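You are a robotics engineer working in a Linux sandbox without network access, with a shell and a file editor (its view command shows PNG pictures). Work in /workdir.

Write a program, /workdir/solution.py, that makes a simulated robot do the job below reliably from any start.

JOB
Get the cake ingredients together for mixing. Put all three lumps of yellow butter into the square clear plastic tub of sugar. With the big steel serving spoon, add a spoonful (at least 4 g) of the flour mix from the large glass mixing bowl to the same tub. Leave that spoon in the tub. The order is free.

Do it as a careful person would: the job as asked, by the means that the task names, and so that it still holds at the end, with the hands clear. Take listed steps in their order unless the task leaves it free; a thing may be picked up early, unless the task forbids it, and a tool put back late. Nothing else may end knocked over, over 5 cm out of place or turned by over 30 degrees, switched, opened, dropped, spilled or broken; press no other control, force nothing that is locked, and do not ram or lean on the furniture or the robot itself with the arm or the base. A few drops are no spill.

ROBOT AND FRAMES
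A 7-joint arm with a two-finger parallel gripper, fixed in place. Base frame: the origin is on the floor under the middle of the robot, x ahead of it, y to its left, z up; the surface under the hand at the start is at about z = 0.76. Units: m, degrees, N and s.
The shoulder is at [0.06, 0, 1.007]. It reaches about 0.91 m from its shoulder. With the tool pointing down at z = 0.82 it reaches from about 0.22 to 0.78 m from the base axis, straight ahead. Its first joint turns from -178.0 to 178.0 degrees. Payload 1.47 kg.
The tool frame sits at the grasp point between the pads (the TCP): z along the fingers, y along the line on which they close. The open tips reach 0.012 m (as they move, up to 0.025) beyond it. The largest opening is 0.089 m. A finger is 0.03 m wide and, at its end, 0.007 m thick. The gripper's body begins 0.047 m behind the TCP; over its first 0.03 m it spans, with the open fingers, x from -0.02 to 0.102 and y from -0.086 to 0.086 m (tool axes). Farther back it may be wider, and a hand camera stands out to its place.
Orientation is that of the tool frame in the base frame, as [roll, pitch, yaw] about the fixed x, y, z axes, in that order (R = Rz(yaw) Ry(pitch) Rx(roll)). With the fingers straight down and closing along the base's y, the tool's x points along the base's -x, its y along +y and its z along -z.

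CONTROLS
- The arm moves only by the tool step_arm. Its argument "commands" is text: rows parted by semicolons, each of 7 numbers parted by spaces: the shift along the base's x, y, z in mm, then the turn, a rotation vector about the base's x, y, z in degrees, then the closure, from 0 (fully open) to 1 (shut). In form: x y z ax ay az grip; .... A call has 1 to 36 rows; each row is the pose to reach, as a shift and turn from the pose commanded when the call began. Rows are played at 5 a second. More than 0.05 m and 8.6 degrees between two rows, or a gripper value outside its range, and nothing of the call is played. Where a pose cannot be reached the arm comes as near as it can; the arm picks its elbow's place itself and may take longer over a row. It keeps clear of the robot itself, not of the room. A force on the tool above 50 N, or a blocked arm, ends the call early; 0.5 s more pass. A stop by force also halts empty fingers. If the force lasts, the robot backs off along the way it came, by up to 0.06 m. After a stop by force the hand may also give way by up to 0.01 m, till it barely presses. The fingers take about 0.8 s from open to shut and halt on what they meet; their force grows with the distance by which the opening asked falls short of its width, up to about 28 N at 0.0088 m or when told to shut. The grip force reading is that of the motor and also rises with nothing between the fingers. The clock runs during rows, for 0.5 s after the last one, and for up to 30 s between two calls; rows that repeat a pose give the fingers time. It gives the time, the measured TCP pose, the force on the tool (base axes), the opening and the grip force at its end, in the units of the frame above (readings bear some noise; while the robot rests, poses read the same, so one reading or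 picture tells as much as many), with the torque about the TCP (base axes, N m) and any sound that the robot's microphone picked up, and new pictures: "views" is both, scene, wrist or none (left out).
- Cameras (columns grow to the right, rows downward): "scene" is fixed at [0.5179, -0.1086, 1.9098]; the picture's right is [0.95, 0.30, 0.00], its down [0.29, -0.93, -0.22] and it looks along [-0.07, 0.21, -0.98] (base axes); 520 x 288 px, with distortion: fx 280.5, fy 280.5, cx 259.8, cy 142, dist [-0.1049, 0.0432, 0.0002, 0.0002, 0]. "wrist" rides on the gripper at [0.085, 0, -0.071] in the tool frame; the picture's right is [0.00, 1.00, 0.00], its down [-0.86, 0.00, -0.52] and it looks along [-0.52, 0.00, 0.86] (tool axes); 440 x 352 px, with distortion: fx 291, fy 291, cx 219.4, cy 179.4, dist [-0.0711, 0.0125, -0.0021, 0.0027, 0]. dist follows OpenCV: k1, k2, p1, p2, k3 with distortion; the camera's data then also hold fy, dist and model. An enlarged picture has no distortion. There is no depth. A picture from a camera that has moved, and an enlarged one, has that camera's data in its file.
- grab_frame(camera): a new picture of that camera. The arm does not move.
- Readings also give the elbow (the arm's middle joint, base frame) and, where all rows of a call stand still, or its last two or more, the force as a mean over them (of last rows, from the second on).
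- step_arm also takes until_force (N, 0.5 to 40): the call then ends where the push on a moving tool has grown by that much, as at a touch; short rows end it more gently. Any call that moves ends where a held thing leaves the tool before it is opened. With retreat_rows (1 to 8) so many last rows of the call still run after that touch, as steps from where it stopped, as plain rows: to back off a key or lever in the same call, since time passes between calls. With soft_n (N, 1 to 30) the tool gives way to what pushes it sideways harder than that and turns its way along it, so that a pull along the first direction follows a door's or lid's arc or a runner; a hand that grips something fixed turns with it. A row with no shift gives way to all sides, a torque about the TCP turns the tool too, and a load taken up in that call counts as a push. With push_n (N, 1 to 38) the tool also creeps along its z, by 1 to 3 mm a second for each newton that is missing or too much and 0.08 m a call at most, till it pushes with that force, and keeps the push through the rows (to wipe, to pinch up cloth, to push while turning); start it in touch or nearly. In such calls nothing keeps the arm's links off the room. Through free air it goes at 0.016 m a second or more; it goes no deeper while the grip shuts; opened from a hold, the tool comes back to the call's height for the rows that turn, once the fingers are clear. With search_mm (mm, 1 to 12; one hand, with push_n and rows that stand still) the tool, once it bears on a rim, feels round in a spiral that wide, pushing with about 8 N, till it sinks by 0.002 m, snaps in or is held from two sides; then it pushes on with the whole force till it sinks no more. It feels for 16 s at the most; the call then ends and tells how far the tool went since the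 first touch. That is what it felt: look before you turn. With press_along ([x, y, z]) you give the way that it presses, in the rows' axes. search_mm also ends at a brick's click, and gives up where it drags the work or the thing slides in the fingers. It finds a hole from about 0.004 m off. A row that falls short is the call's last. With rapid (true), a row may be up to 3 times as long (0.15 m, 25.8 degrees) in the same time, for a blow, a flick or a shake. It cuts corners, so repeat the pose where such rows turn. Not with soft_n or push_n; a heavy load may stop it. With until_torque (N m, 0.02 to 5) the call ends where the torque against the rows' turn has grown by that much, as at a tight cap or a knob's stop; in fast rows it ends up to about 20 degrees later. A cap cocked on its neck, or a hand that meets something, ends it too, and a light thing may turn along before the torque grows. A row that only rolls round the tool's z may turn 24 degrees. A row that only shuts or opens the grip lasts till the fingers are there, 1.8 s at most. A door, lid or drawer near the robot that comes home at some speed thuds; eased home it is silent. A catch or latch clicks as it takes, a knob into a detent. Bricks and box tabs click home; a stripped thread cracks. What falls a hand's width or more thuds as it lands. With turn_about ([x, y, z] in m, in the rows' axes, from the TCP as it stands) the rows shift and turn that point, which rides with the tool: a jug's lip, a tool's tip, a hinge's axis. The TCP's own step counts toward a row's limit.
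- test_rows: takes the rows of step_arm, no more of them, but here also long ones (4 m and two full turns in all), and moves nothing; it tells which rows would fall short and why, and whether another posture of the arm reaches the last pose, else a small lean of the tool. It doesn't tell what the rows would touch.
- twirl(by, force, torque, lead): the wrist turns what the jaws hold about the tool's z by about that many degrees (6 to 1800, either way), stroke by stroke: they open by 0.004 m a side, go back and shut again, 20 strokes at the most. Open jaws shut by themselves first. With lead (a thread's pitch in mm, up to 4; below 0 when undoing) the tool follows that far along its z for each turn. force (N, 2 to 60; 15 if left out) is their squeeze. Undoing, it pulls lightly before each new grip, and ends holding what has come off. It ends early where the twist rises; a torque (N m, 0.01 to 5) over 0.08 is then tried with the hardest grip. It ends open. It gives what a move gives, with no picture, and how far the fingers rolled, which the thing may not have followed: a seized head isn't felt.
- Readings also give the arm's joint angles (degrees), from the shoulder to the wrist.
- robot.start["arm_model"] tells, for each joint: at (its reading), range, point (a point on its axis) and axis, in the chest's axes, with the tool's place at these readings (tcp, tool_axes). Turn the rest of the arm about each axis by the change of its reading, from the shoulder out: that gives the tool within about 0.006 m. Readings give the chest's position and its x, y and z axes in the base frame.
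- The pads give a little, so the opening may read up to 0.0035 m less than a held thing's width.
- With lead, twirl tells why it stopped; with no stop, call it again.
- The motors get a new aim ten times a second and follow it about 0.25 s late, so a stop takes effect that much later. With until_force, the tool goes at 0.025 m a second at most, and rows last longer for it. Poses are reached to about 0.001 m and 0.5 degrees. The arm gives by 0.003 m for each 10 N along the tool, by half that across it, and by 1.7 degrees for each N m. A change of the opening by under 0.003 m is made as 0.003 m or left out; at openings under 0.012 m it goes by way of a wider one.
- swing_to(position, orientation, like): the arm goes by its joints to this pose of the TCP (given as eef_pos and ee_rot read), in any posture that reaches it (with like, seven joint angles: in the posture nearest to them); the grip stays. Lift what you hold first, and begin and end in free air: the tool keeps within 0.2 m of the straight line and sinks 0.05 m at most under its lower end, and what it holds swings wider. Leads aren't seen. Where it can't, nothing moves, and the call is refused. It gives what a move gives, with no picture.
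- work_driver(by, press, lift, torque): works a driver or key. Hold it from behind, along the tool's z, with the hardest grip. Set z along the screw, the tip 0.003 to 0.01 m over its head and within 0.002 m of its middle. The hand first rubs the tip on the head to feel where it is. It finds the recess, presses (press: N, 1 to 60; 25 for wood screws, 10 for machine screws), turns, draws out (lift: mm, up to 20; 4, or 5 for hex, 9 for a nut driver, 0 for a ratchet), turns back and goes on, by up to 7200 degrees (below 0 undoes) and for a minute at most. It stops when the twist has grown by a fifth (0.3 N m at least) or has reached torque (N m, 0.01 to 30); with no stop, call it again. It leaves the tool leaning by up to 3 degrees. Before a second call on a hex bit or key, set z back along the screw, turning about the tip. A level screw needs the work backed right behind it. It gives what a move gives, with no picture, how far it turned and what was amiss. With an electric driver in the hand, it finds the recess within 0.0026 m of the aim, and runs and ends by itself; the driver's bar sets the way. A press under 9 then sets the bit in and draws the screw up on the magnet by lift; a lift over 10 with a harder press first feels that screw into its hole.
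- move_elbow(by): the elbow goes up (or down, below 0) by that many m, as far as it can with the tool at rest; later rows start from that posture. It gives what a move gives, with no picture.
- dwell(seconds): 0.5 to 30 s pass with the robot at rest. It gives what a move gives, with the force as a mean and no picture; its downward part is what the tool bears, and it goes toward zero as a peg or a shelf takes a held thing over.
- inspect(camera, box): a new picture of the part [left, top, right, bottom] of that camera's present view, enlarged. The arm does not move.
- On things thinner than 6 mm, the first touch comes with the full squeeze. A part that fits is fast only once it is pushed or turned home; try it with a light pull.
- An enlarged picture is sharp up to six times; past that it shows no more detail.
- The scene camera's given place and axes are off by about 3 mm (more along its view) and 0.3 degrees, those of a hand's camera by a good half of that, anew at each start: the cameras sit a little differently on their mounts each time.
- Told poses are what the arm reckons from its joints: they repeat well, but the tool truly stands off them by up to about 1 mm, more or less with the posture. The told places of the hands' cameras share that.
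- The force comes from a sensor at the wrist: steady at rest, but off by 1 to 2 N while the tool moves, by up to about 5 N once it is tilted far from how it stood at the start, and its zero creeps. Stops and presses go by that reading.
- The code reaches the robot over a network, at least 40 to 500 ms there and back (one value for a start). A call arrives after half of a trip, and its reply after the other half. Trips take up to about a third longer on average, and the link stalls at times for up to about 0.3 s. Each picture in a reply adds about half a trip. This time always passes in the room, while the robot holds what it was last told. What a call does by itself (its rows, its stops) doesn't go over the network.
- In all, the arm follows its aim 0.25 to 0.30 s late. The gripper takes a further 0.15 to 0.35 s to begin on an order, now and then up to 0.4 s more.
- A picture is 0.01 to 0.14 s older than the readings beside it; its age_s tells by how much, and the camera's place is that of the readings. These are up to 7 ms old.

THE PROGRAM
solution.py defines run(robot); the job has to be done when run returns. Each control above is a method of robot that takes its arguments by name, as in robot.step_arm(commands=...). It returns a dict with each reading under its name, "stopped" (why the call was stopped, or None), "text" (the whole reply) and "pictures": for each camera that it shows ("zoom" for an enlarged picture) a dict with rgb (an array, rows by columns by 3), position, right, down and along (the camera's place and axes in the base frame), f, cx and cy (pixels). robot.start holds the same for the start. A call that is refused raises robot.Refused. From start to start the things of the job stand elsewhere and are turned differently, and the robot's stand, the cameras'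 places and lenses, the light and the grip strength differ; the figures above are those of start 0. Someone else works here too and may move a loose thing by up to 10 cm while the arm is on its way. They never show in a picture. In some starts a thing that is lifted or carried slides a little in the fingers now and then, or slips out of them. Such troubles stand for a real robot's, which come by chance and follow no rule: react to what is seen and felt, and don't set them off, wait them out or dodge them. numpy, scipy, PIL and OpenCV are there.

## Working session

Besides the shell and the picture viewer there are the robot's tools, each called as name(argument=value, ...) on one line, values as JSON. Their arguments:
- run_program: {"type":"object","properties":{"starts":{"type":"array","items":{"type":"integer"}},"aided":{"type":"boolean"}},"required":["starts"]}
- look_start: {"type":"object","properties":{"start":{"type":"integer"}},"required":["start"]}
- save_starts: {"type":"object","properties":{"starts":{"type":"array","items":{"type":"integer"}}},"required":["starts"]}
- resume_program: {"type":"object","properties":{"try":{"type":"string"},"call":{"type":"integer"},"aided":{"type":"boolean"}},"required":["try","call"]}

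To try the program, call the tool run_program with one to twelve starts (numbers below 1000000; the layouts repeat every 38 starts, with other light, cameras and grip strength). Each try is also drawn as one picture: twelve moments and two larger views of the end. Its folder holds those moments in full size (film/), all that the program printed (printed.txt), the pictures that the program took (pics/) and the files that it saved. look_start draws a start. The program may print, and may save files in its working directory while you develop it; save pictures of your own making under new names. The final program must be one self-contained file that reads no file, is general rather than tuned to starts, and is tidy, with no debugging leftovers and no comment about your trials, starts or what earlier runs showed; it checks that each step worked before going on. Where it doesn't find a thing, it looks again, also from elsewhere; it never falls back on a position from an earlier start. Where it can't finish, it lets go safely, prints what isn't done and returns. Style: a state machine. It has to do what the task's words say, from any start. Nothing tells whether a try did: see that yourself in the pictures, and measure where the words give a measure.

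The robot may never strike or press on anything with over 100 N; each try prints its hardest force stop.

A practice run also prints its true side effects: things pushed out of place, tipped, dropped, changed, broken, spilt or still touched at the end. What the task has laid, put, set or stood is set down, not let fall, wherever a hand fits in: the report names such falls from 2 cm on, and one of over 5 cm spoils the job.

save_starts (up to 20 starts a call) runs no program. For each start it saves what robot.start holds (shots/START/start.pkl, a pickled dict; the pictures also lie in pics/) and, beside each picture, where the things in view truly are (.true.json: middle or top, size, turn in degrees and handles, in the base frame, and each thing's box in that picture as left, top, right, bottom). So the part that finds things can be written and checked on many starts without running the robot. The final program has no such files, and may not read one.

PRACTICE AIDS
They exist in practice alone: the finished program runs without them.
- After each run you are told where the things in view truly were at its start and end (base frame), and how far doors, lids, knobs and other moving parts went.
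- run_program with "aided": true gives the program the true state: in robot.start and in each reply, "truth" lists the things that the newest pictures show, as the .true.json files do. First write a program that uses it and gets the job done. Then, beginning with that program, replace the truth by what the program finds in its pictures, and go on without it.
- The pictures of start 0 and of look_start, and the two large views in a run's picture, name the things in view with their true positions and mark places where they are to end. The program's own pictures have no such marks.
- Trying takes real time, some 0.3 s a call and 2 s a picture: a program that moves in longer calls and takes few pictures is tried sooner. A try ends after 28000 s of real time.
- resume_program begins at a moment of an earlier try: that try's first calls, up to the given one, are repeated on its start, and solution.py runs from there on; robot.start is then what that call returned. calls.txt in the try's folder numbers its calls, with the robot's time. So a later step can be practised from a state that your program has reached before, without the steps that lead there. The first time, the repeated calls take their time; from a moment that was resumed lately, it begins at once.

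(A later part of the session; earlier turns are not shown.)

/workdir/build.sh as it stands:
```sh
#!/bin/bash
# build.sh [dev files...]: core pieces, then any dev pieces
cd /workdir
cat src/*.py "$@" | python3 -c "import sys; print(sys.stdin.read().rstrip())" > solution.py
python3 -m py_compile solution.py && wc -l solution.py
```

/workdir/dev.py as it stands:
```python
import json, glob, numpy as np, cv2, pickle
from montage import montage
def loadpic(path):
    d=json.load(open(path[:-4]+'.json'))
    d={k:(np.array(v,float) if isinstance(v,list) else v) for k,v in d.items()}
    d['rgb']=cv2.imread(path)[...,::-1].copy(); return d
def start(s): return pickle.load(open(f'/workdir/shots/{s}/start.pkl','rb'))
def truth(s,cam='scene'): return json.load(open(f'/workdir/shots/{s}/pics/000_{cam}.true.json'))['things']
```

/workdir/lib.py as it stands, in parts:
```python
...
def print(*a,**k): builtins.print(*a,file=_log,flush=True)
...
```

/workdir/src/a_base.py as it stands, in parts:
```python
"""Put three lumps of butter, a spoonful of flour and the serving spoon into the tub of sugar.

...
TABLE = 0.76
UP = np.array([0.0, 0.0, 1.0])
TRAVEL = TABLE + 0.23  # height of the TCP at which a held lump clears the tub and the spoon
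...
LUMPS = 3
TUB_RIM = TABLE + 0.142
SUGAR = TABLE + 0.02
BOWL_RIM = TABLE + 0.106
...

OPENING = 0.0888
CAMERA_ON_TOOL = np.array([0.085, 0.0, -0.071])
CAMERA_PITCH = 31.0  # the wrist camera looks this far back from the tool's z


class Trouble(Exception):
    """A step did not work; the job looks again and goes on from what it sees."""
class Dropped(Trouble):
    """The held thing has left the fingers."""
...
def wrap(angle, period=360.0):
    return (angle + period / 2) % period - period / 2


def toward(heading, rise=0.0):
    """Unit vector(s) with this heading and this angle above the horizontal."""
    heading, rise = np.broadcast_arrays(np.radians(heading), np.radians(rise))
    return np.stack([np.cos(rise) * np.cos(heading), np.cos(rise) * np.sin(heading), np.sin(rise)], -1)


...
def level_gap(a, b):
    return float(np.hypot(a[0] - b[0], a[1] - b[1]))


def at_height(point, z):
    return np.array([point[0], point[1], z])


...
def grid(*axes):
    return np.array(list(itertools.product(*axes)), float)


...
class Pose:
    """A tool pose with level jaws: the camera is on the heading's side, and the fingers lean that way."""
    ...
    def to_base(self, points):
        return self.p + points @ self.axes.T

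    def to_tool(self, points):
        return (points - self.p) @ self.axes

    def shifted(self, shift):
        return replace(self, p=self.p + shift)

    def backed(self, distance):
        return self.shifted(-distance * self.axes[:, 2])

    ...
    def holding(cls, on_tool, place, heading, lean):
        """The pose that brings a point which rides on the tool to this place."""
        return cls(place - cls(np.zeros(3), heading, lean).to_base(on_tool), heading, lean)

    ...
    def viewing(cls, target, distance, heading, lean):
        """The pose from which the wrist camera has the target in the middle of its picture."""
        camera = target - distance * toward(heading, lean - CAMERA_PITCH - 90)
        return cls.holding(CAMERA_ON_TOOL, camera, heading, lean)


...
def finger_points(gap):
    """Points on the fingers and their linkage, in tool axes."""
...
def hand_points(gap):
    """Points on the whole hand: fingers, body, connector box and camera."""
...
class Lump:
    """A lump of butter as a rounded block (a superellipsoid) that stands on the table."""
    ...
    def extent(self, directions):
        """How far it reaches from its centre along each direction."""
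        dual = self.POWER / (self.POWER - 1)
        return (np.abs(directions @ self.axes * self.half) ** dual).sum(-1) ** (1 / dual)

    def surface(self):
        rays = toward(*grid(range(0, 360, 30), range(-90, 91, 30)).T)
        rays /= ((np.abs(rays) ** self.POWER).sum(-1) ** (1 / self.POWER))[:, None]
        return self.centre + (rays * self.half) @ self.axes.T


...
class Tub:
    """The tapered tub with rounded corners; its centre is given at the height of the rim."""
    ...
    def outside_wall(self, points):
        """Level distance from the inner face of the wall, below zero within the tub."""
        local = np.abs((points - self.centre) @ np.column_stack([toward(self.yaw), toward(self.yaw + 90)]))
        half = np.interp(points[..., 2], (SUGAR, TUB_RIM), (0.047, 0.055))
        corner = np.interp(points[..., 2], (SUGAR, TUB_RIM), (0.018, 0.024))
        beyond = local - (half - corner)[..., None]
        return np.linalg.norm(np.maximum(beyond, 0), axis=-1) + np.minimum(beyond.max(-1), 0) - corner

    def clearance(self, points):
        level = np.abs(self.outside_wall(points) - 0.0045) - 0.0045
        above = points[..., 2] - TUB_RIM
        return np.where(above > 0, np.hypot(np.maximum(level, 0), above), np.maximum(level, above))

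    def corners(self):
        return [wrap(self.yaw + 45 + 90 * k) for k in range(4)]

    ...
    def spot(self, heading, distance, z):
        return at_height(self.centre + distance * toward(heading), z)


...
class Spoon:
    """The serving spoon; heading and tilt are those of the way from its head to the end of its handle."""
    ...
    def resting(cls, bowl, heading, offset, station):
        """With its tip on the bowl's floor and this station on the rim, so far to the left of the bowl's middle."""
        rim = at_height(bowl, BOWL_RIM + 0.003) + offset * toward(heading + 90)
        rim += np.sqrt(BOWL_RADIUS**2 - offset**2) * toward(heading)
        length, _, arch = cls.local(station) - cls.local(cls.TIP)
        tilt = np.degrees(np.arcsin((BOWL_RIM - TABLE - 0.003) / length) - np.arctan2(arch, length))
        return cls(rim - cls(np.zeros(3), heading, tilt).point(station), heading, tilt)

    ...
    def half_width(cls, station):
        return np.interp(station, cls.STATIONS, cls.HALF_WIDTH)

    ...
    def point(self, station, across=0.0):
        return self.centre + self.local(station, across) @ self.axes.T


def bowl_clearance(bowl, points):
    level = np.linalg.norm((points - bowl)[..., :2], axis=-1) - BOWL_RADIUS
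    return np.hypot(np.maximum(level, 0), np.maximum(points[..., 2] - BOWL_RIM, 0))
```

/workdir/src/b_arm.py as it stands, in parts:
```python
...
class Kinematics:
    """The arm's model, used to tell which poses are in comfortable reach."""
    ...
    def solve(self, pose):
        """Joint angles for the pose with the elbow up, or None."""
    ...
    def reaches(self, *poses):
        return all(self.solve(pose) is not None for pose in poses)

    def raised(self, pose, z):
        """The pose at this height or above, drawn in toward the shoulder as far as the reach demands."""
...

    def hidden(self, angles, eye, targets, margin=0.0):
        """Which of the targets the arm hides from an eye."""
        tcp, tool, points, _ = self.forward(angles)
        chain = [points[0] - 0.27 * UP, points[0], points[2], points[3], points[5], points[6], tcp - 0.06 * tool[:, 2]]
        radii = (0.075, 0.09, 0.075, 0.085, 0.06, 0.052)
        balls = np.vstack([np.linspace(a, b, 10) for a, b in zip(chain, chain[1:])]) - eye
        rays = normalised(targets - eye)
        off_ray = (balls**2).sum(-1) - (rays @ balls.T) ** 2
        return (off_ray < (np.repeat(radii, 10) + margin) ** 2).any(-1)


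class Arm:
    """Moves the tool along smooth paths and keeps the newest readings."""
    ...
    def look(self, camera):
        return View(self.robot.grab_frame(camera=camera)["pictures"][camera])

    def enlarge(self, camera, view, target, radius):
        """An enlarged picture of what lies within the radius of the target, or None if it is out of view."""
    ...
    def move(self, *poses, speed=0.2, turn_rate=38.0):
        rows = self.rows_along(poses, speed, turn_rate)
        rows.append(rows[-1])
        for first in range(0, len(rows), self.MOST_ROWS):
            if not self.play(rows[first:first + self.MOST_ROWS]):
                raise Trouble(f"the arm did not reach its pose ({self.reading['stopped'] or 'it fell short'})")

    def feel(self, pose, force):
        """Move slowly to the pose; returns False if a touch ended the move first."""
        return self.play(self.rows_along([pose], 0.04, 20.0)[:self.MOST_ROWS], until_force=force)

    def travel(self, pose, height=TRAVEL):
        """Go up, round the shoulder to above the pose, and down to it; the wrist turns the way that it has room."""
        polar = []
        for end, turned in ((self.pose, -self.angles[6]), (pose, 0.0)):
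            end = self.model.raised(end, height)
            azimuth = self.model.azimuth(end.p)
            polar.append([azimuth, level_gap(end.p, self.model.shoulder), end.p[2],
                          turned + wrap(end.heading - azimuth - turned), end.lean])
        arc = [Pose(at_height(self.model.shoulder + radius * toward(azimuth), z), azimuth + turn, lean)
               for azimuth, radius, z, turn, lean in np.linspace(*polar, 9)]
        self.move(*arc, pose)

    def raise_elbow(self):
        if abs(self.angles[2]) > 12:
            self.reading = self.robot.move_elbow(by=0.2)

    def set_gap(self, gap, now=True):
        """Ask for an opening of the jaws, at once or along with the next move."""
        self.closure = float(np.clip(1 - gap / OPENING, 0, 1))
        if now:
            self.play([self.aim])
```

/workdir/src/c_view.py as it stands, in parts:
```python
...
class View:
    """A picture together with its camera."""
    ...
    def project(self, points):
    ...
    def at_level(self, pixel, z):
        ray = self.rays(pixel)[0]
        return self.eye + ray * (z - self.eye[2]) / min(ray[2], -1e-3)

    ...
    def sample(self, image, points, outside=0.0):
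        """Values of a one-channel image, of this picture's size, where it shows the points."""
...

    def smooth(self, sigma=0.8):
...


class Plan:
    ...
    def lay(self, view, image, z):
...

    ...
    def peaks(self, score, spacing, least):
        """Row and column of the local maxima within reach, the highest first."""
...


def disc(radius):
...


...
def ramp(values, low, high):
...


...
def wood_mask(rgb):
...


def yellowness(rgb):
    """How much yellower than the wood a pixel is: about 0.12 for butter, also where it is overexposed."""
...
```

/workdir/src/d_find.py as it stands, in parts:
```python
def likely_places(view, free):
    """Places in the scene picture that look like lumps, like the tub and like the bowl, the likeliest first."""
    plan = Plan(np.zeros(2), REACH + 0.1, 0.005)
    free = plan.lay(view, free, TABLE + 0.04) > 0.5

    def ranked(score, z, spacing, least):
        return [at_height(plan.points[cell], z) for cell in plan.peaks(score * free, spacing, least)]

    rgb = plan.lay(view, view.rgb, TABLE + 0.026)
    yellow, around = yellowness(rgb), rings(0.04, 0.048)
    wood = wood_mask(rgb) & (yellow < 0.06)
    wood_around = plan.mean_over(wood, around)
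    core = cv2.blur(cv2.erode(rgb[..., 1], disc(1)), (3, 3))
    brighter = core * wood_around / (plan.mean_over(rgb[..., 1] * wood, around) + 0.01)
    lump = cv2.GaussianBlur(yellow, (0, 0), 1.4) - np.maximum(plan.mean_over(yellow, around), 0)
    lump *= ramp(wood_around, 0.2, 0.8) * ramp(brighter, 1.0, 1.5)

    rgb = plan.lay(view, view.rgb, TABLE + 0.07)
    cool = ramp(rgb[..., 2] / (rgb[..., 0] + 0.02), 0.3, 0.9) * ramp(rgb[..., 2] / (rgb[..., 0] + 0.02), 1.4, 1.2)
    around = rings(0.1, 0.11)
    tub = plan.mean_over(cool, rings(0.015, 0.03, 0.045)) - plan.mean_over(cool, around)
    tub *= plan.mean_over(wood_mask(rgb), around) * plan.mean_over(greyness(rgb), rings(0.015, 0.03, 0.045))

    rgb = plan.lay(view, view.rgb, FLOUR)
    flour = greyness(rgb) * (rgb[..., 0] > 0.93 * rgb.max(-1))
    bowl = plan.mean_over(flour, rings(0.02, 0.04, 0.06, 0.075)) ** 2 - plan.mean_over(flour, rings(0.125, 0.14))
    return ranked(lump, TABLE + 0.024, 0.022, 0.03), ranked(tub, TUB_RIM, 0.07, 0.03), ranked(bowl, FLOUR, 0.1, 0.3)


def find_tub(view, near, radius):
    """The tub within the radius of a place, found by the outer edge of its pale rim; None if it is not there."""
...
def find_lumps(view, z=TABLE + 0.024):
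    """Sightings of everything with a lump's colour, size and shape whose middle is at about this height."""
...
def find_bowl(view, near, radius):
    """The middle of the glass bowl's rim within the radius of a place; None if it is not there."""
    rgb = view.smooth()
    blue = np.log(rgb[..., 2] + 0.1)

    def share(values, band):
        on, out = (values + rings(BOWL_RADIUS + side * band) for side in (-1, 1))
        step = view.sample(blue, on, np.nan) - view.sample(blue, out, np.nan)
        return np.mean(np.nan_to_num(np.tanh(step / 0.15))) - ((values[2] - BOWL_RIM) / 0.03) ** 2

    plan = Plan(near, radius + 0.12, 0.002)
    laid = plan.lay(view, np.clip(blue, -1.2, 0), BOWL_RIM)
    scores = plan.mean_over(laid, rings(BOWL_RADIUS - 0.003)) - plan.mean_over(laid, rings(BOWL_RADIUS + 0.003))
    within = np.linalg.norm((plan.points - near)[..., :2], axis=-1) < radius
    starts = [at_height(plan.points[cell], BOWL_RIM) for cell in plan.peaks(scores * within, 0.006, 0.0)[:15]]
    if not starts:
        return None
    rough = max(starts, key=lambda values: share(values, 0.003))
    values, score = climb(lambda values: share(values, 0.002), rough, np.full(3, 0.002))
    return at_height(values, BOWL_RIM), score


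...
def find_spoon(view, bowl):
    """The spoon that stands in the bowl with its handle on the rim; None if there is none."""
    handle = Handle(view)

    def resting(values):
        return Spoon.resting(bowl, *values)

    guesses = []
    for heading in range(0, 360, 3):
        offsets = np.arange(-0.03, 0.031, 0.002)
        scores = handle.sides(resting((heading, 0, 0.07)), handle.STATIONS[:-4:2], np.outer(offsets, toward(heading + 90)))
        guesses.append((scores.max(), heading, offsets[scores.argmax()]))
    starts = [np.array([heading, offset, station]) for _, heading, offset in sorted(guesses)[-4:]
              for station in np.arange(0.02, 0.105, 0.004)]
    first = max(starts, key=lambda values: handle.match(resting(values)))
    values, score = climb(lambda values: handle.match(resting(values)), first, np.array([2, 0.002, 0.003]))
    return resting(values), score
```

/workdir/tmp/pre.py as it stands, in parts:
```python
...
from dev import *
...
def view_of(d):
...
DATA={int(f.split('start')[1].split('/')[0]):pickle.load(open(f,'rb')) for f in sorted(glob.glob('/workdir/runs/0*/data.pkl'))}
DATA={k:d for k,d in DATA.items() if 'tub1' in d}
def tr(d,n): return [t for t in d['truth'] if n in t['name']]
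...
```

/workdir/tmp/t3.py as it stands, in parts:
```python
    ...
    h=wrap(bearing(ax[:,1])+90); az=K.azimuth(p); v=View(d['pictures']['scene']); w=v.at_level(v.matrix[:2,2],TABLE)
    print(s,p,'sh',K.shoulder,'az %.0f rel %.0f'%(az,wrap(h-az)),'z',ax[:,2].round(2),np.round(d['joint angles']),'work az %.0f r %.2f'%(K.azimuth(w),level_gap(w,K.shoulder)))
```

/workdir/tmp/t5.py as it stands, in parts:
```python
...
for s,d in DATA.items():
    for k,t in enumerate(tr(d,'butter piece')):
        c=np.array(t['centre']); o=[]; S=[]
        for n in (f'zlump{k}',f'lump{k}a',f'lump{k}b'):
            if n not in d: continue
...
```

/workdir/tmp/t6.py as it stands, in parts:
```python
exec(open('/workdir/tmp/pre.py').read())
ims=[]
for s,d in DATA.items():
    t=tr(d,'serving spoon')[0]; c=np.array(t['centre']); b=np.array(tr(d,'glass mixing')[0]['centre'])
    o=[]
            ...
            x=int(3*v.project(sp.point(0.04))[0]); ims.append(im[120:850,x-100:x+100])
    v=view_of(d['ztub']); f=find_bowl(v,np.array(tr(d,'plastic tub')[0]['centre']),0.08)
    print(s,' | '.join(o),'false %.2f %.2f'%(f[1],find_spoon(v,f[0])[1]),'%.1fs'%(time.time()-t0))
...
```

View /workdir/tmp/a.png

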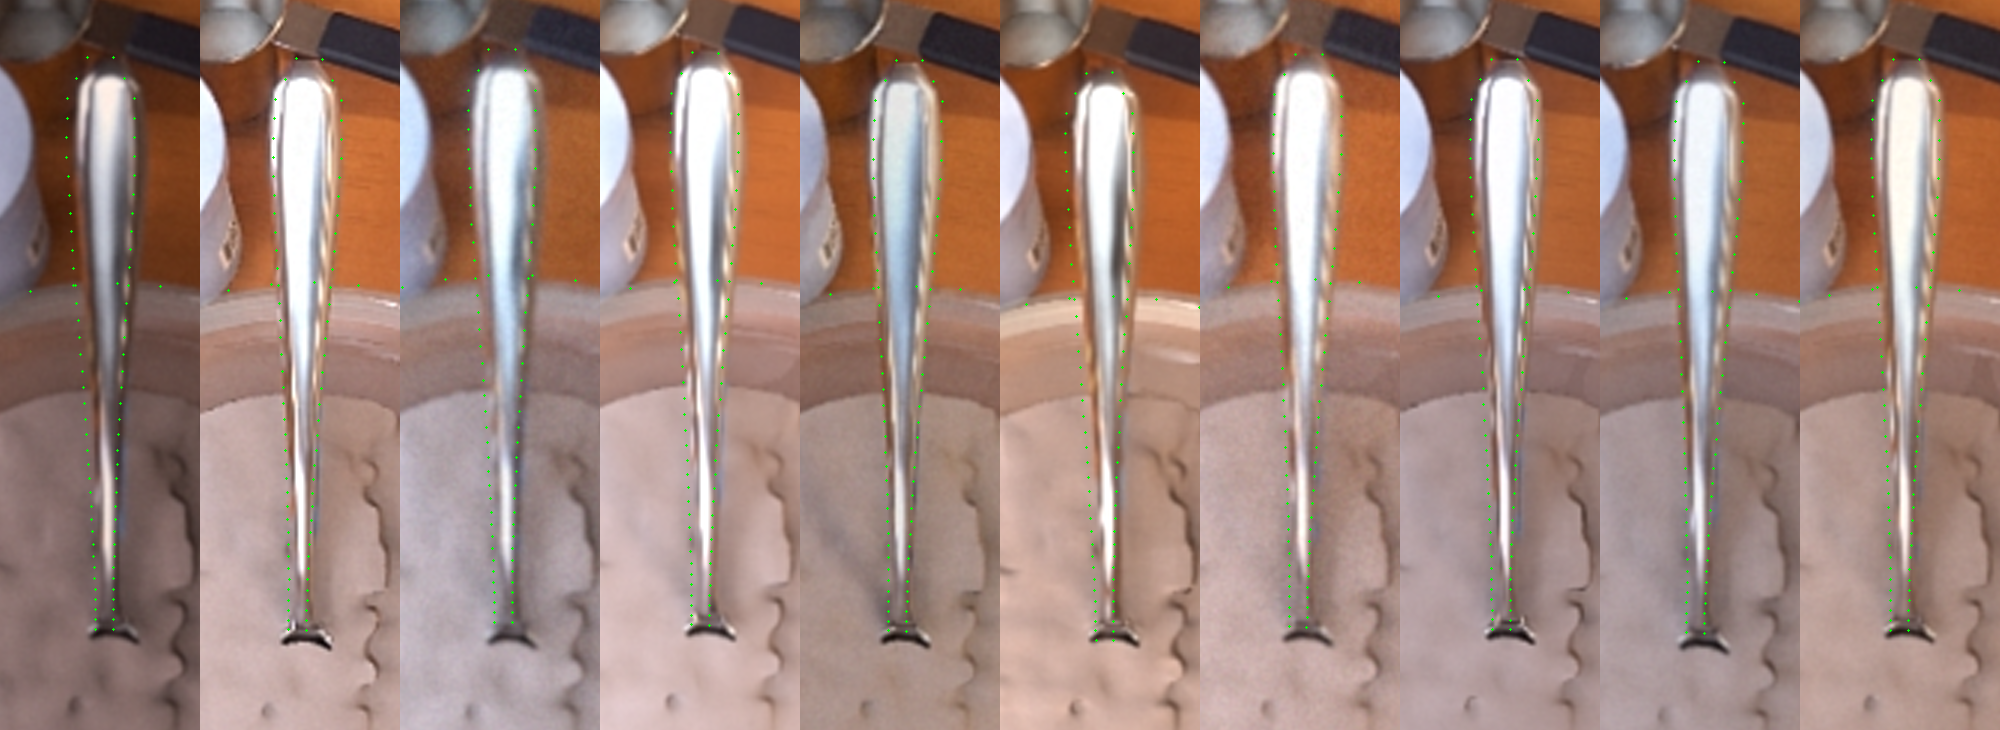

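```bash
cd /workdir && python3 - <<'E'
p='/workdir/src/d_find.py'; s=open(p).read()
s=s.replace("    return at_height(values, BOWL_RIM), score\n","    return at_height(values, BOWL_RIM) if score > 0.35 else None\n")
s=s.replace("    return resting(values), score\n","    return resting(values) if score > 0.42 else None\n")
s=s.replace('''def likely_places(view, free):''','''def likely_places(view, free):''')
s+='''def butter_in(view, tub):
    """Places on the tub's floor that the picture shows covered with butter, one for each 0.25 square cm."""
    places = tub.spot(0, 0, SUGAR + 0.028) + grid(*[np.arange(-0.07, 0.071, 0.005)] * 2, [0])
    places = places[tub.outside_wall(places) < 0.004]
    return places[view.sample(yellowness(view.smooth(1.5)), places) > 0.06]


def clutter(view, but_for=None):
    """Where the picture shows anything but smooth wood and the one given lump, with a margin."""
    rgb = view.smooth()
    logs = np.log(rgb + 0.1)
    edges = np.hypot(cv2.Sobel(logs, -1, 1, 0), cv2.Sobel(logs, -1, 0, 1)).max(-1) / 8
    taken = (~wood_mask(rgb) | (edges > 0.07) | (yellowness(rgb) > 0.06)).astype(np.uint8)
    margin = 0.005 * view.f / (view.eye[2] - TABLE)
    if but_for is not None:
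        outline = cv2.convexHull(view.project(but_for.surface()).astype(np.int32))
        cv2.fillConvexPoly(taken, outline, 0)
        cv2.polylines(taken, [outline], True, 0, int(2 * margin) + 4)
    return cv2.dilate(cv2.morphologyEx(taken, cv2.MORPH_CLOSE, disc(2 * margin)), disc(margin)).astype(np.float32)


'''
open(p,'w').write(s)
E
cat > src/e_plan.py <<'E'
# ---------------------------------------------------------------- planning


def cheapest(options, feasible, what):
    """The first feasible option in the order of cost; options are (cost, option) pairs."""
    for _, option in sorted(options, key=lambda pair: pair[0]):
        if feasible(option):
            return option
    raise Trouble(f"no way was found to {what}")


def plan_overlook(model, target, distance):
    """A pose high above the table from which the wrist camera sees the target."""
    azimuth = model.azimuth(target)
    poses = [Pose.viewing(target, distance, azimuth, lean) for lean in (20, 5, 35, 50, 65)]
    return cheapest(enumerate(model.raised(pose, TRAVEL + 0.02) for pose in poses), model.reaches, "look there")


def plan_lump_grip(model, lump, views, tub, bowl):
    """The grip across a narrow side of the lump that keeps the hand farthest from everything else."""
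    masks = [(view, clutter(view, lump)) for view in views]
    lifts = np.outer(np.arange(0, 0.15, 0.02), UP)
    options = []
    for side, skew, lean in grid(range(0, 360, 90), (0, -15, 15), (-30, -15, 0, 15, 25, 35, 45, 55)):
        heading = lump.yaw + side + skew
        turn = abs(wrap(heading - model.azimuth(lump.centre)))
        width = 2 * lump.extent(toward(heading + 90))
        pose = Pose(lump.centre, heading, lean).backed(0.012)
        hand = pose.to_base(np.vstack([hand_points(width + JAW_ROOM), finger_points(width)]))
        if turn > 150 or width > 0.064 or hand[:, 2].min() < TABLE + 0.005:
            continue
        swept = (hand + lifts[:, None]).reshape(-1, 3)
        room = min(tub.clearance(swept).min(), bowl_clearance(bowl, swept).min())
        covered = np.array([view.sample(mask, swept, 1.0) for view, mask in masks])
        exposed = np.interp(swept[:, 2] - TABLE, (0.06, 0.14, 0.23, 0.26), (1, 0.5, 0.2, 0))
        hidden = covered.min(0) * exposed
        cost = (2 * hidden.max() + 30 * hidden.mean() + 5 * (covered * exposed).mean() + 10 * ramp(room, 0.016, 0)
                + 80 * max(width - 0.042, 0) + abs(skew) / 30 + abs(lean - 10) / 60 + (turn / 130) ** 2)
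        if room > 0.003:
            options.append((cost, (pose, width)))
    return cheapest(options, lambda option: model.reaches(option[0], option[0].shifted(0.08 * UP)), "grip the lump")


def lowest_clear(tub, points, margin):
    """How far points above the tub can go straight down before they come within the margin of its wall."""
    drops = np.arange(0, 0.25, 0.002)
    clear = tub.clearance(points - drops[:, None, None] * UP).min(-1) >= margin
    return drops[np.argmin(clear) - 1] if not clear.all() else drops[-1]


def plan_release(model, tub, held, gap, butter):
    """The pose that brings the held lump (points in tool axes) lowest over a free part of the tub's floor."""
    hand = hand_points(gap + RELEASE_ROOM)
    options = []
    for heading, (lean, distance) in itertools.product(tub.corners(), grid((-20, -10, 0, 10, 20), np.arange(-0.03, 0.031, 0.01))):
        turn = abs(wrap(heading - model.azimuth(tub.centre)))
        if turn > 140:
            continue
        high = Pose.holding(held.mean(0), tub.spot(heading, distance, TRAVEL), heading, lean)
        lump = high.to_base(held)
        drop = min(lowest_clear(tub, high.to_base(hand), 0.005), lowest_clear(tub, lump, 0.004))
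        fall = lump[:, 2].min() - drop - SUGAR
        crowd = np.sum(np.linalg.norm((butter - lump.mean(0))[:, :2], axis=1) < 0.028)
        cost = 100 * fall + 0.02 * crowd - 30 * abs(distance) + (turn / 200) ** 2
        if fall < 0.065:
            options.append((cost, high.shifted(-drop * UP)))
    return cheapest(options, lambda pose: model.reaches(pose, pose.shifted(0.1 * UP)), "lower the lump into the tub")


@dataclass
class SpoonHold:
    """How the spoon sits in the fingers: the station gripped, and by how much it is steeper than the tool leans."""

    station: float
    pitch: float

    def on_tool(self, station, across=0.0):
        tool = Pose(np.zeros(3), 0.0, 0.0)
        spoon = Spoon(np.zeros(3), 0.0, self.pitch)
        return tool.to_tool(spoon.point(station, across) - spoon.point(self.station)) + [0, 0, 0.012]

    def pose(self, station, place, heading, tilt):
        """The tool pose that brings a station of the spoon to this place, with this heading and tilt."""
        return Pose.holding(self.on_tool(station), place, heading, tilt - self.pitch)

    def spoon(self, pose):
        return Spoon(pose.to_base(self.on_tool(0.0)), pose.heading, pose.lean + self.pitch)

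    def outline(self):
        stations = np.arange(Spoon.TIP, Spoon.END, 0.005)
        return self.on_tool(stations, np.outer([-1, 0, 1], Spoon.half_width(stations))).reshape(-1, 3)


def plan_dig(grip, tilt):
    """Poses that draw the buried head up and out of the flour until the spoon is level."""
    return [Pose(grip.p + share * (0.03 * toward(grip.heading) + 0.042 * UP), grip.heading, grip.lean - share * tilt)
            for share in (1 / 3, 2 / 3, 1)]


def plan_spoon_grip(model, spoon):
    """A grip near the spoon's middle, at a lean that leaves the way out of the flour in reach."""
    def feasible(hold):
        grip = hold.pose(hold.station, spoon.point(hold.station), spoon.heading, spoon.tilt)
        level = plan_dig(grip, spoon.tilt)[-1]
        return model.reaches(grip, grip.backed(0.06), level, level.shifted(0.04 * UP))

    return cheapest(enumerate(SpoonHold(0.008, pitch) for pitch in (6, 3, 0, -4, -8, -12)), feasible, "grip the spoon")


def pouring_poses(tub, hold, heading):
    """From level over the tub to steep within it: the head sinks below the rim as it tilts."""
    return [hold.pose(Spoon.TIP, tub.spot(heading, distance, TUB_RIM + height), heading, tilt)
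            for distance, height, tilt in ((-0.04, 0.04, 0), (-0.04, 0.005, 10), (-0.04, -0.02, 22), (-0.038, -0.04, 38),
                                           (-0.035, -0.055, 62))]


def plan_pour(model, tub, hold, butter):
    """The corner of the tub over which the handle is to point."""
    options = []
    for heading in tub.corners():
        turn = abs(wrap(heading - model.azimuth(tub.centre)))
        crowd = np.sum(np.linalg.norm((butter - tub.spot(heading, -0.03, 0))[:, :2], axis=1) < 0.025)
        if turn < 120:
            options.append((0.01 * crowd + abs(turn - 60) / 60, heading))
    return cheapest(options, lambda heading: model.reaches(*pouring_poses(tub, hold, heading)), "pour into the tub")


def plan_spoon_rest(model, tub, hold, heading):
    """The pose, as near as the hand allows to how the spoon will lie, that brings its tip down to the sugar."""
    hand, outline = hand_points(SPOON_GAP), hold.outline()
    options = []
    for distance, tilt in grid(np.arange(-0.052, -0.029, 0.004), range(40, 63, 2)):
        high = hold.pose(Spoon.TIP, tub.spot(heading, distance, TUB_RIM), heading, tilt)
        drop = min(lowest_clear(tub, high.to_base(hand), 0.004), lowest_clear(tub, high.to_base(outline), 0.0),
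                   TUB_RIM - SUGAR + 0.005)
        low = high.shifted(-drop * UP)
        options.append((hold.spoon(low).centre[2] - drop, low))
    return cheapest(options, model.reaches, "stand the spoon in the tub")


E
python3 - <<'E'
p='/workdir/src/a_base.py'; s=open(p).read()
s=s.replace('''OPENING = 0.0888
''','''OPENING = 0.0888
JAW_ROOM = 0.024  # how much wider than a lump the jaws stand as they go round it
RELEASE_ROOM = 0.011  # how much they open to let go of it
SPOON_GAP = 0.03  # their opening round the spoon's handle
''')
open(p,'w').write(s)
E
cat > tmp/t7.py <<'E'
exec(open('/workdir/tmp/pre.py').read())
K=Kinematics(start(0))
for s,d in DATA.items():
    t=tr(d,'plastic tub')[0]; tub=Tub(at_height(t['centre'],TUB_RIM),t['yaw']); bowl=at_height(tr(d,'glass mixing')[0]['centre'],BOWL_RIM)
    for k,t in enumerate(tr(d,'butter piece')):
        l=Lump(np.array(t['centre']),t['yaw'],tuple(np.array(t['size'])/2)); t0=time.time()
        p,w=plan_lump_grip(K,l,[view_of(d['scene']),view_of(d[f'lump{k}a'])],tub,bowl); t1=time.time()
        held=p.to_tool(l.surface()); r=plan_release(K,tub,held,w-.004,np.zeros((0,3)))
        if k==1 or s in (44,69): print(s,k,'rel %.0f lean %.0f w %.3f room %.3f %.1fs'%(wrap(p.heading-K.azimuth(l.centre)),p.lean,w,tub.clearance(p.to_base(hand_points(w+JAW_ROOM))).min(),t1-t0),
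          '| rel %.0f lean %.0f z %.3f s %.3f fall %.3f %.1fs'%(wrap(r.heading-K.azimuth(tub.centre)),r.lean,r.p[2],(r.to_base(held).mean(0)-tub.centre)@toward(r.heading),r.to_base(held)[:,2].min()-SUGAR,time.time()-t1))
    t=tr(d,'serving spoon')[0]; sp=Spoon(np.array(t['centre']),t['yaw']+180,33); hold=plan_spoon_grip(K,sp); h2=replace(hold,pitch=hold.pitch+4)
    h=plan_pour(K,tub,h2,np.zeros((0,3))); r=plan_spoon_rest(K,tub,h2,h); S=h2.spoon(r); P=pouring_poses(tub,h2,h)
    print('   ',hold,'rel %.0f'%wrap(h-K.azimuth(tub.centre)),'tilt',S.tilt,'tip s %.3f z %.3f'%((S.point(S.TIP)-tub.centre)@toward(h),S.point(S.TIP)[2]),np.array([[tub.clearance(p.to_base(x)).min() for p in P] for x in (hand_points(.009),h2.outline())]).ravel())
E
python3 tmp/t7.py
```

```text
44 0 rel -24 lean -30 w 0.041 room 0.145 0.5s | rel 31 lean -10 z 0.870 s -0.010 fall 0.053 1.2s
44 1 rel 10 lean -15 w 0.055 room 0.008 0.6s | rel 31 lean 10 z 0.872 s 0.010 fall 0.051 1.2s
44 2 rel 15 lean 15 w 0.037 room 0.223 0.3s | rel 31 lean -10 z 0.870 s -0.010 fall 0.055 1.2s
    SpoonHold(station=0.008, pitch=-8) rel -59 tilt 52.0 tip s -0.057 z 0.790 [0.03  0.015 0.014 0.024 0.048 0.045 0.023 0.021 0.021 0.022]
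49 1 rel -112 lean 0 w 0.037 room 0.147 0.5s | rel 4 lean 10 z 0.870 s 0.010 fall 0.049 1.1sTraceback (most recent call last):
  File "/workdir/tmp/t7.py", line 7, in <module>
    p,w=plan_lump_grip(K,l,[view_of(d['scene']),view_of(d[f'lump{k}a'])],tub,bowl); t1=time.time()
        ~~~~~~~~~~~~~~^^^^^^^^^^^^^^^^^^^^^^^^^^^^^^^^^^^^^^^^^^^^^^^^^^^^^^^^^^^^
  File "<string>", line 816, in plan_lump_grip
  File "<string>", line 784, in cheapest
Trouble: no way was found to grip the lump
```

```bash
cd /workdir && python3 - <<'E'
p='/workdir/src/e_plan.py'; s=open(p).read()
s=s.replace('''    for side, skew, lean in grid(range(0, 360, 90), (0, -15, 15), (-30, -15, 0, 15, 25, 35, 45, 55)):
        heading = lump.yaw + side + skew
''','''    for side, lean in grid(range(0, 360, 15), (-30, -15, 0, 15, 25, 35, 45, 55)):
        heading, skew = lump.yaw + side, wrap(side, 90)
''').replace("backed(0.012)\n        hand","backed(0.014)\n        hand").replace("abs(skew) / 30","abs(skew) / 25")
s=s.replace("high.to_base(hand), 0.005)","high.to_base(hand), 0.004)")
open(p,'w').write(s)
E
python3 tmp/t7.py
```

```text
44 0 rel -24 lean -30 w 0.041 room 0.145 0.9s | rel 31 lean -10 z 0.868 s -0.010 fall 0.049 1.7s
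44 1 rel 40 lean -30 w 0.051 room 0.023 1.1s | rel 31 lean -10 z 0.870 s -0.010 fall 0.046 1.1s
44 2 rel 15 lean 25 w 0.037 room 0.198 0.6s | rel 31 lean -20 z 0.871 s -0.020 fall 0.055 1.2s
    SpoonHold(station=0.008, pitch=-8) rel -59 tilt 52.0 tip s -0.057 z 0.790 [0.03  0.015 0.014 0.024 0.048 0.045 0.023 0.021 0.021 0.022]
49 1 rel -112 lean 0 w 0.037 room 0.146 0.8s | rel 4 lean 20 z 0.871 s 0.020 fall 0.048 1.1s
    SpoonHold(station=0.008, pitch=3) rel -86 tilt 52.0 tip s -0.057 z 0.780 [0.033 0.018 0.016 0.025 0.051 0.045 0.023 0.021 0.021 0.022]
69 0 rel -33 lean -15 w 0.038 room 0.072 0.7s | rel 41 lean 10 z 0.870 s 0.010 fall 0.051 1.5s
69 1 rel -2 lean 55 w 0.055 room 0.235 2.3s | rel 41 lean 10 z 0.870 s 0.010 fall 0.050 1.3s
69 2 rel -60 lean 0 w 0.037 room 0.088 0.5s | rel 41 lean 20 z 0.871 s 0.020 fall 0.055 1.4sTraceback (most recent call last):
  File "/workdir/tmp/t7.py", line 12, in <module>
    h=plan_pour(K,tub,h2,np.zeros((0,3))); r=plan_spoon_rest(K,tub,h2,h); S=h2.spoon(r); P=pouring_poses(tub,h2,h)
  File "<string>", line 900, in plan_pour
  File "<string>", line 784, in cheapest
Trouble: no way was found to pour into the tub
```

```bash
cd /workdir && cat > tmp/t8.py <<'E'
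exec(open('/workdir/tmp/pre.py').read())
K=Kinematics(start(0)); d=DATA[69]
t=tr(d,'plastic tub')[0]; tub=Tub(at_height(t['centre'],TUB_RIM),t['yaw'])
for h in tub.corners():
    print(h,wrap(h-K.azimuth(tub.centre)))
    for p in pouring_poses(tub,SpoonHold(.008,7),h):
        q=K.solve(p); print('  ',p.p,p.lean,None if q is None else q.round())
E
python3 tmp/t8.py
```

```text
16.0 -48.957401822183044
   [0.433 0.635 0.959] -7 None
   [0.429 0.634 0.947] 3 None
   [0.418 0.631 0.947] 15 [ 64.  49.  -1.  52. -11.  69.  51.]
   [0.398 0.625 0.957] 31 [ 69.  35.  -2.  78. -30.  51.  68.]
   [0.356 0.613 0.972] 55 [ 78.  26.  -4.  96. -68.  47. 104.]
106.0 41.042598177816956
   [0.32  0.698 0.959] -7 None
   [0.321 0.694 0.947] 3 None
   [0.324 0.683 0.947] 15 [ 66.  49.   0.  51.  10.  68. -43.]
   [0.33  0.663 0.957] 31 [ 62.  34.   2.  80.  28.  45. -59.]
   [0.342 0.621 0.972] 55 [  54.   24.    4.  101.   73.   38. -102.]
-164.0 131.04259817781696
   [0.257 0.585 0.959] -7 [  74.   26.   -0.   84.   -6.   66. -120.]
   [0.261 0.586 0.947] 3 [  70.   32.    0.   75.    2.   74. -127.]
   [0.272 0.589 0.947] 15 [  66.   43.    0.   57.   11.   89. -131.]
   [0.292 0.595 0.957] 31 None
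   [0.334 0.607 0.972] 55 None
-74.0 -138.95740182218304
   [0.37  0.522 0.959] -7 [ 57.  23.   0.  89.   6.  63. 129.]
   [0.369 0.526 0.947] 3 [ 60.  30.  -0.  78.  -2.  73. 135.]
   [0.366 0.537 0.947] 15 [ 64.  43.  -0.  57. -10.  91. 139.]
   [0.36  0.557 0.957] 31 None
   [0.348 0.599 0.972] 55 None
```

```bash
cd /workdir && python3 - <<'E'
p='/workdir/src/e_plan.py'; s=open(p).read()
a=s.index('def plan_spoon_grip'); b=s.index('def plan_spoon_rest')
s=s[:a]+'''def pouring_poses(tub, hold, heading):
    """From level over the tub to steep within it: the head sinks below the rim as it tilts."""
    steps = ((-0.042, 0.03, LEVEL), (-0.042, 0.0, 12), (-0.04, -0.02, 24), (-0.038, -0.04, 40), (-0.035, -0.055, 60))
    return [hold.pose(Spoon.TIP, tub.spot(heading, distance, TUB_RIM + height), heading, tilt)
            for distance, height, tilt in steps]


def pouring_ways(model, tub, hold, butter):
    """The corners of the tub over which the handle can point, the best first."""
    def cost(heading):
        crowd = np.sum(np.linalg.norm((butter - tub.spot(heading, -0.03, 0))[:, :2], axis=1) < 0.025)
        return 0.01 * crowd + abs(abs(wrap(heading - model.azimuth(tub.centre))) - 60) / 60

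    return [heading for heading in sorted(tub.corners(), key=cost)
            if abs(wrap(heading - model.azimuth(tub.centre))) < 125 and model.reaches(*pouring_poses(tub, hold, heading))]


def plan_spoon_grip(model, spoon, tub, butter):
    """A grip near the spoon's middle, at a lean that leaves the way out of the flour and into the tub in reach."""
    def feasible(hold):
        grip = hold.pose(hold.station, spoon.point(hold.station), spoon.heading, spoon.tilt)
        level = plan_dig(grip, spoon.tilt)[-1]
        return (model.reaches(grip, grip.backed(0.06), level)
                and pouring_ways(model, tub, replace(hold, pitch=hold.pitch + SAG), butter))

    return cheapest(enumerate(SpoonHold(0.008, pitch) for pitch in range(3, -18, -4)), feasible, "grip the spoon")


'''+s[b:]
open(p,'w').write(s)
p='/workdir/src/a_base.py'; s=open(p).read()
s=s.replace('''CAMERA_ON_TOOL =''','''LEVEL = 6.0  # tilt at which the spoon carries flour
SAG = 4.0  # by about so much the spoon turns in the fingers as it is drawn out of the flour
CAMERA_ON_TOOL =''')
open(p,'w').write(s)
p='/workdir/src/b_arm.py'; s=open(p).read()
s=s.replace('''    def hidden(self, angles, eye, targets, margin=0.0):
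        """Which of the targets the arm hides from an eye."""''','''    def hidden(self, angles, eye, targets):
        """Which of the targets the arm hides from an eye."""''').replace("(np.repeat(radii, 10) + margin) ** 2","np.repeat(radii, 10) ** 2")
s=s.replace('''    def travel(self, pose, height=TRAVEL):''','''    def travel(self, pose, height=TRAVEL, **pace):''').replace("self.move(*arc, pose)","self.move(*arc, pose, **pace)")
open(p,'w').write(s)
p='/workdir/src/d_find.py'; s=open(p).read()
s=s.replace('''def likely_places(view, free):''','''def likely_places(view, hidden):''').replace('''    free = plan.lay(view, free, TABLE + 0.04) > 0.5

    def ranked(score, z, spacing, least):
        return [at_height(plan.points[cell], z) for cell in plan.peaks(score * free, spacing, least)]
''','''
    def ranked(score, z, spacing, least):
        places = [at_height(plan.points[cell], z) for cell in plan.peaks(score, spacing, least)]
        return [place for place in places if not hidden(place)]
''')
open(p,'w').write(s)
E
cat > src/f_job.py <<'E'
# ---------------------------------------------------------------- the job


class Job:
    """The state machine. Each state is a method that does one step, checks it and returns the next state."""

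    MOST_TROUBLES = 12
    GENTLE = 3.0  # squeeze that holds butter without denting it

    def __init__(self, robot):
        self.robot = robot
        self.arm = Arm(robot)
        self.model = self.arm.model
        self.scene = View(robot.start["pictures"]["scene"])
        self.work = self.model.azimuth(self.scene.at_level(self.scene.size / 2, TABLE))
        self.troubles = 0
        self.searches = 0
        self.tub = self.bowl = self.spoon = self.lump = self.target = self.grip = self.held = self.hold = None
        self.butter = np.zeros((0, 3))
        self.false_lumps = []
        self.lumps_in = 0
        self.flour_in = self.spoon_in = False

    def run(self):
        state = self.survey
        while state:
            try:
                state = self.step(state)
            except (Trouble, self.robot.Refused) as trouble:
                print(f"{state.__name__}: {trouble}")
                self.troubles += 1
                state = self.recover if self.troubles < self.MOST_TROUBLES else None

    def step(self, state):
        return state()

    # -------- looking round

    def park(self):
        side = (-80, 80, -110, 110)[self.searches % 4] * (1 if self.work > -30 else -1)
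        azimuth = float(np.clip(self.work + side, -130, 110))
        self.arm.set_gap(OPENING, now=False)
        self.arm.travel(Pose(at_height(self.model.shoulder + 0.42 * toward(azimuth), TABLE + 0.34), azimuth, 10), TRAVEL + 0.04)
        self.arm.raise_elbow()

    def enlarged(self, places, radius):
        """Pairs of a place and an enlarged scene picture of it, each taken only when it is asked for."""
        for place in places:
            view = self.arm.enlarge("scene", self.scene, place, radius)
            if view is not None:
                yield place, view

    def survey(self):
        """With the arm aside, find the tub, the bowl and the next lump in the scene picture."""
        self.park()
        self.scene = self.arm.look("scene")
        lumps, tubs, bowls = likely_places(self.scene, lambda place: self.model.hidden(self.arm.angles, self.scene.eye, place))
        known = [self.tub.centre] if self.tub else []
        for place, view in self.enlarged(known + tubs[:5], 0.15):
            if tub := find_tub(view, place, 0.11):
                self.tub, self.butter = tub, butter_in(view, tub)
                break
        else:
            return self.search
        if self.bowl is None:
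            fits = (find_bowl(view, place, 0.06) for place, view in self.enlarged(bowls[:4], 0.18))
            self.bowl = next((bowl for bowl in fits if bowl is not None), None)
            if self.bowl is None:
                return self.search
        lumps = [place for place in lumps if self.tub.outside_wall(place) > 0.015
                 and all(level_gap(place, other) > 0.03 for other in self.false_lumps)]
        for place, view in self.enlarged(lumps[:5] if self.lumps_in < LUMPS else [], 0.07):
            if any(level_gap(one.centre, place) < 0.03 for one in find_lumps(view)):
                self.target = place
                return self.size_up_lump
        return self.search if self.lumps_in < LUMPS else self.size_up_spoon

    def search(self):
        self.searches += 1
        if self.searches > 2:
            return None
        return self.survey

    # -------- the butter

    def lump_near(self, view, place, radius):
        near = [one for one in find_lumps(view)
                if level_gap(one.centre, place) < radius and self.tub.outside_wall(one.centre) > 0.01]
        return min(near, key=lambda one: level_gap(one.centre, place), default=None)

    def size_up_lump(self):
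        """Look at the lump from above and choose the grip."""
        self.arm.travel(plan_overlook(self.model, self.target, 0.32))
        view = self.arm.look("wrist")
        sighting = self.lump_near(view, self.target, 0.13)
        if sighting is None:
            self.false_lumps.append(self.target)
            raise Trouble("no lump lies where the scene picture showed one")
        self.lump = sighting.lump()
        self.tub = find_tub(view, self.tub.centre, 0.02) or self.tub
        self.grip = plan_lump_grip(self.model, self.lump, [self.scene, view], self.tub, self.bowl)
        return self.grip_lump

    def grip_lump(self):
        """Lower the open jaws round the lump, see that it is between them, and close them gently."""
        pose, width = self.grip
        self.arm.set_gap(width + JAW_ROOM, now=False)
        self.arm.travel(pose.shifted(0.055 * UP))
        arrived = self.arm.feel(pose, 3.0)
        sighting = self.lump_near(self.arm.look("wrist"), self.lump.centre, 0.13)
        if not arrived or sighting is None or level_gap(sighting.centre, self.lump.centre) > 0.011:
            self.target = sighting.centre if sighting else self.target
            self.troubles += 1
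            print("grip_lump: the lump is not between the fingers; looking again")
            return self.size_up_lump
        gap = width + 0.002
        while self.arm.squeeze < self.GENTLE:
            if gap < 0.022:
                raise Trouble("the fingers closed on nothing")
            self.arm.set_gap(gap)
            gap -= 0.0032
        self.held = pose.to_tool(self.lump.surface())
        return self.carry_lump

    def check_lump_held(self):
        if self.arm.squeeze < 0.3 * self.GENTLE:
            raise Dropped("the lump is no longer squeezed")

    def carry_lump(self):
        """Bring the lump over the tub and find the tub from close by."""
        self.arm.move(self.arm.pose.shifted(0.015 * UP), speed=0.05)
        self.check_lump_held()
        release = plan_release(self.model, self.tub, self.held, self.arm.gap, self.butter)
        self.arm.travel(replace(release, p=at_height(release.p, TRAVEL)))
        self.check_lump_held()
        tub = find_tub(self.arm.look("wrist"), self.tub.centre, 0.12)
        if tub is None:
            raise Trouble("the tub is not under the hand")
        self.tub = tub
        return self.release_lump

    def release_lump(self):
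        """Lower the lump into the tub as far as the hand fits, and let go."""
        release = plan_release(self.model, self.tub, self.held, self.arm.gap, self.butter)
        self.arm.travel(replace(release, p=at_height(release.p, TUB_RIM + 0.05)), TUB_RIM + 0.06)
        self.arm.feel(release, 2.5)
        self.arm.look("wrist")
        self.check_lump_held()
        self.arm.set_gap(self.arm.gap + RELEASE_ROOM)
        self.held = None
        self.arm.move(replace(release, p=at_height(self.arm.pose.p, TRAVEL)), speed=0.08)
        self.lumps_in += 1
        return self.survey

    # -------- the flour and the spoon

    def size_up_spoon(self):
        """Look down on the bowl and find the spoon in it."""
        self.arm.travel(plan_overlook(self.model, self.bowl + 0.02 * toward(self.model.azimuth(self.bowl)), 0.3))
        view = self.arm.look("wrist")
        bowl = find_bowl(view, self.bowl, 0.12)
        self.spoon = None if bowl is None else find_spoon(view, bowl)
        if self.spoon is None:
            self.bowl = None
            raise Trouble("the spoon is not in the bowl")
        self.bowl = bowl
        return self.grip_spoon

    def grip_spoon(self):
        hold = plan_spoon_grip(self.model, self.spoon, self.tub, self.butter)
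        pose = hold.pose(hold.station, self.spoon.point(hold.station), self.spoon.heading, self.spoon.tilt)
        self.arm.set_gap(SPOON_GAP, now=False)
        self.arm.travel(pose.backed(0.05))
        arrived = self.arm.feel(pose, 3.0)
        view = self.arm.look("wrist")
        if not arrived:
            raise Trouble("the handle is not between the fingers")
        self.arm.set_gap(0.0)
        if not 0.004 < self.arm.gap < 0.014:
            raise Trouble("the fingers did not close on the handle")
        self.hold = hold
        self.arm.look("wrist")
        return self.scoop

    def scoop(self):
        self.arm.move(*plan_dig(self.arm.pose, self.spoon.tilt), speed=0.025, turn_rate=12)
        self.hold.pitch += SAG
        self.arm.look("wrist")
        return self.carry_spoon

    def carry_spoon(self):
        heading = pouring_ways(self.model, self.tub, self.hold, self.butter)[0]
        over = pouring_poses(self.tub, self.hold, heading)[0]
        self.arm.travel(over, over.p[2] + 0.01, speed=0.08, turn_rate=20)
        view = self.arm.look("wrist")
        self.arm.enlarge("scene", self.scene, self.hold.spoon(over).point(Spoon.HEAD), 0.1)
        return self.pour

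    def pour(self):
        poses = pouring_poses(self.tub, self.hold, self.arm.pose.heading)
        self.arm.move(*poses[1:], speed=0.04, turn_rate=18)
        self.arm.look("wrist")
        self.arm.enlarge("scene", self.scene, self.tub.centre, 0.1)
        self.flour_in = True
        return self.leave_spoon

    def leave_spoon(self):
        rest = plan_spoon_rest(self.model, self.tub, self.hold, self.arm.pose.heading)
        self.arm.move(rest.shifted(0.055 * UP), speed=0.04, turn_rate=18)
        self.arm.feel(rest, 1.5)
        self.arm.set_gap(SPOON_GAP)
        self.hold = None
        self.arm.move(self.arm.pose.backed(0.03).shifted(0.03 * UP), self.arm.pose.backed(0.06).shifted(0.1 * UP), speed=0.06)
        self.spoon_in = True
        return self.check

    def check(self):
        self.arm.set_gap(OPENING, now=False)
        self.arm.travel(plan_overlook(self.model, self.tub.centre, 0.3), TRAVEL + 0.08)
        view = self.arm.look("wrist")
        self.arm.enlarge("wrist", view, self.tub.spot(0, 0, SUGAR + 0.04), 0.08)
        return None

    def recover(self):
        if self.hold is not None:
            return None
        self.held = None
        self.arm.move(self.arm.pose.shifted(0.05 * UP), speed=0.08)
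        return self.survey


def run(robot):
    Job(robot).run()
E
cat > devsrc/shim.py <<'E'


# ---- practice shim
import builtins, traceback, time as _time
_log=open('log.txt','w')
def log(*a): builtins.print(*a,file=_log,flush=True)
def print(*a): log('!!',*a); builtins.print(*a)
np.set_printoptions(precision=3,suppress=True,linewidth=200)
class Spy:
    def __init__(s,robot): s.r=robot; s.n=0; s.start=robot.start; s.Refused=robot.Refused; s.truth=robot.start.get('truth')
    def __getattr__(s,name):
        def call(**kw):
            s.n+=1; r=getattr(s.r,name)(**kw)
            if 'eef_pos' in r and name!='grab_frame':
                log(f"  {s.n} {name} t{r['time']} p{r['eef_pos']} rot{r['ee_rot']} F{r['ft_force']} gap {r['finger_gap']} sq {r['grasp_force']} q{np.round(r['joint angles']).astype(int).tolist()}",(r['stopped'] or ''))
            else: log(f"  {s.n} {name} {kw.get('camera','')}")
            for line in r['text'].split('\n'):
                if any(w in line for w in ('sound','short','thud','heard')): log('     >>',line)
            if r.get('truth') and r.get('pictures'):
                s.truth=r['truth']
                log('     T',' | '.join(f"{t['name'].split()[-1]} {t['centre']} y{t.get('yaw')} t{t.get('tilt')}" for t in r['truth'] if any(w in t['name'] for w in ('butter piece','plastic tub','serving spoon'))))
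            return r
        return call
class DevJob(Job):
    def step(self,state):
        log('STATE',state.__name__,'cpu %.1f'%_time.process_time())
        nxt=state()
        log('   ->',{'survey':lambda:(self.tub,self.bowl,self.target,len(self.butter)),'size_up_lump':lambda:(self.lump,self.grip),'carry_lump':lambda:self.tub,'size_up_spoon':lambda:(self.bowl,self.spoon),'grip_spoon':lambda:self.hold}.get(state.__name__,lambda:'')())
        return nxt
def run(robot):
    try: DevJob(Spy(robot)).run()
    except Exception: traceback.print_exc(file=_log); _log.flush(); builtins.print('CRASH')
E
./build.sh devsrc/shim.py
```

```text
1182 solution.py
```

run_program(starts=[0], aided=true)

```text
start 0: the program ran to its end; ended at 205 s after 93 calls; force stops 0; side effects: none; picture: runs/011_start0/film.png
truly, at the start (base frame, m): butter piece middle [0.321, 0.377, 0.784], turned 103.0 degrees; clear plastic tub middle [0.593, 0.16, 0.831], turned 107.0 degrees; butter piece middle [0.673, 0.537, 0.789], turned -97.0 degrees; butter piece middle [0.437, 0.208, 0.782], turned -145.0 degrees; steel serving spoon middle [0.702, -0.06, 0.833], turned -173.0 degrees; large glass mixing bowl middle [0.654, -0.067, 0.813], turned -90.0 degrees
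truly, at the end (base frame, m): butter piece middle [0.607, 0.191, 0.798], turned -78.0 degrees; clear plastic tub middle [0.592, 0.156, 0.831], turned 110.0 degrees; butter piece middle [0.614, 0.139, 0.798], turned -118.0 degrees; butter piece middle [0.56, 0.165, 0.799], turned 171.0 degrees; steel serving spoon middle [0.61, 0.187, 0.873], turned -117.0 degrees; large glass mixing bowl middle [0.654, -0.067, 0.813], turned -90.0 degrees; salt mill plunger middle [0.718, 0.351, 0.878], slid to -0.0 (shut 0.0, open 0.016); baking powder lid middle [0.794, 0.002, 0.857], turned -105.0 degrees; steel salt mill middle [0.718, 0.351, 0.812], turned -90.0 degrees; strawberry middle [0.776, 0.26, 0.781], turned 8.0 degrees; strawberry middle [0.797, 0.228, 0.78], turned -134.0 degrees; strawberry middle [0.817, 0.214, 0.788], turned -168.0 degrees; white baking powder tub middle [0.794, 0.002, 0.81], turned -105.0 degrees; gold butter wrapper middle [0.798, 0.101, 0.788], turned -112.0 degrees; strawberry middle [0.794, 0.278, 0.784], turned 71.0 degrees; strawberry middle [0.814, 0.249, 0.784], turned -62.0 degrees
truly, parts that move: salt mill plunger slides from 0 (shut) to 16 (open) mm: -0 at the start, -0 to -0 on the way, -0 at the end
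```

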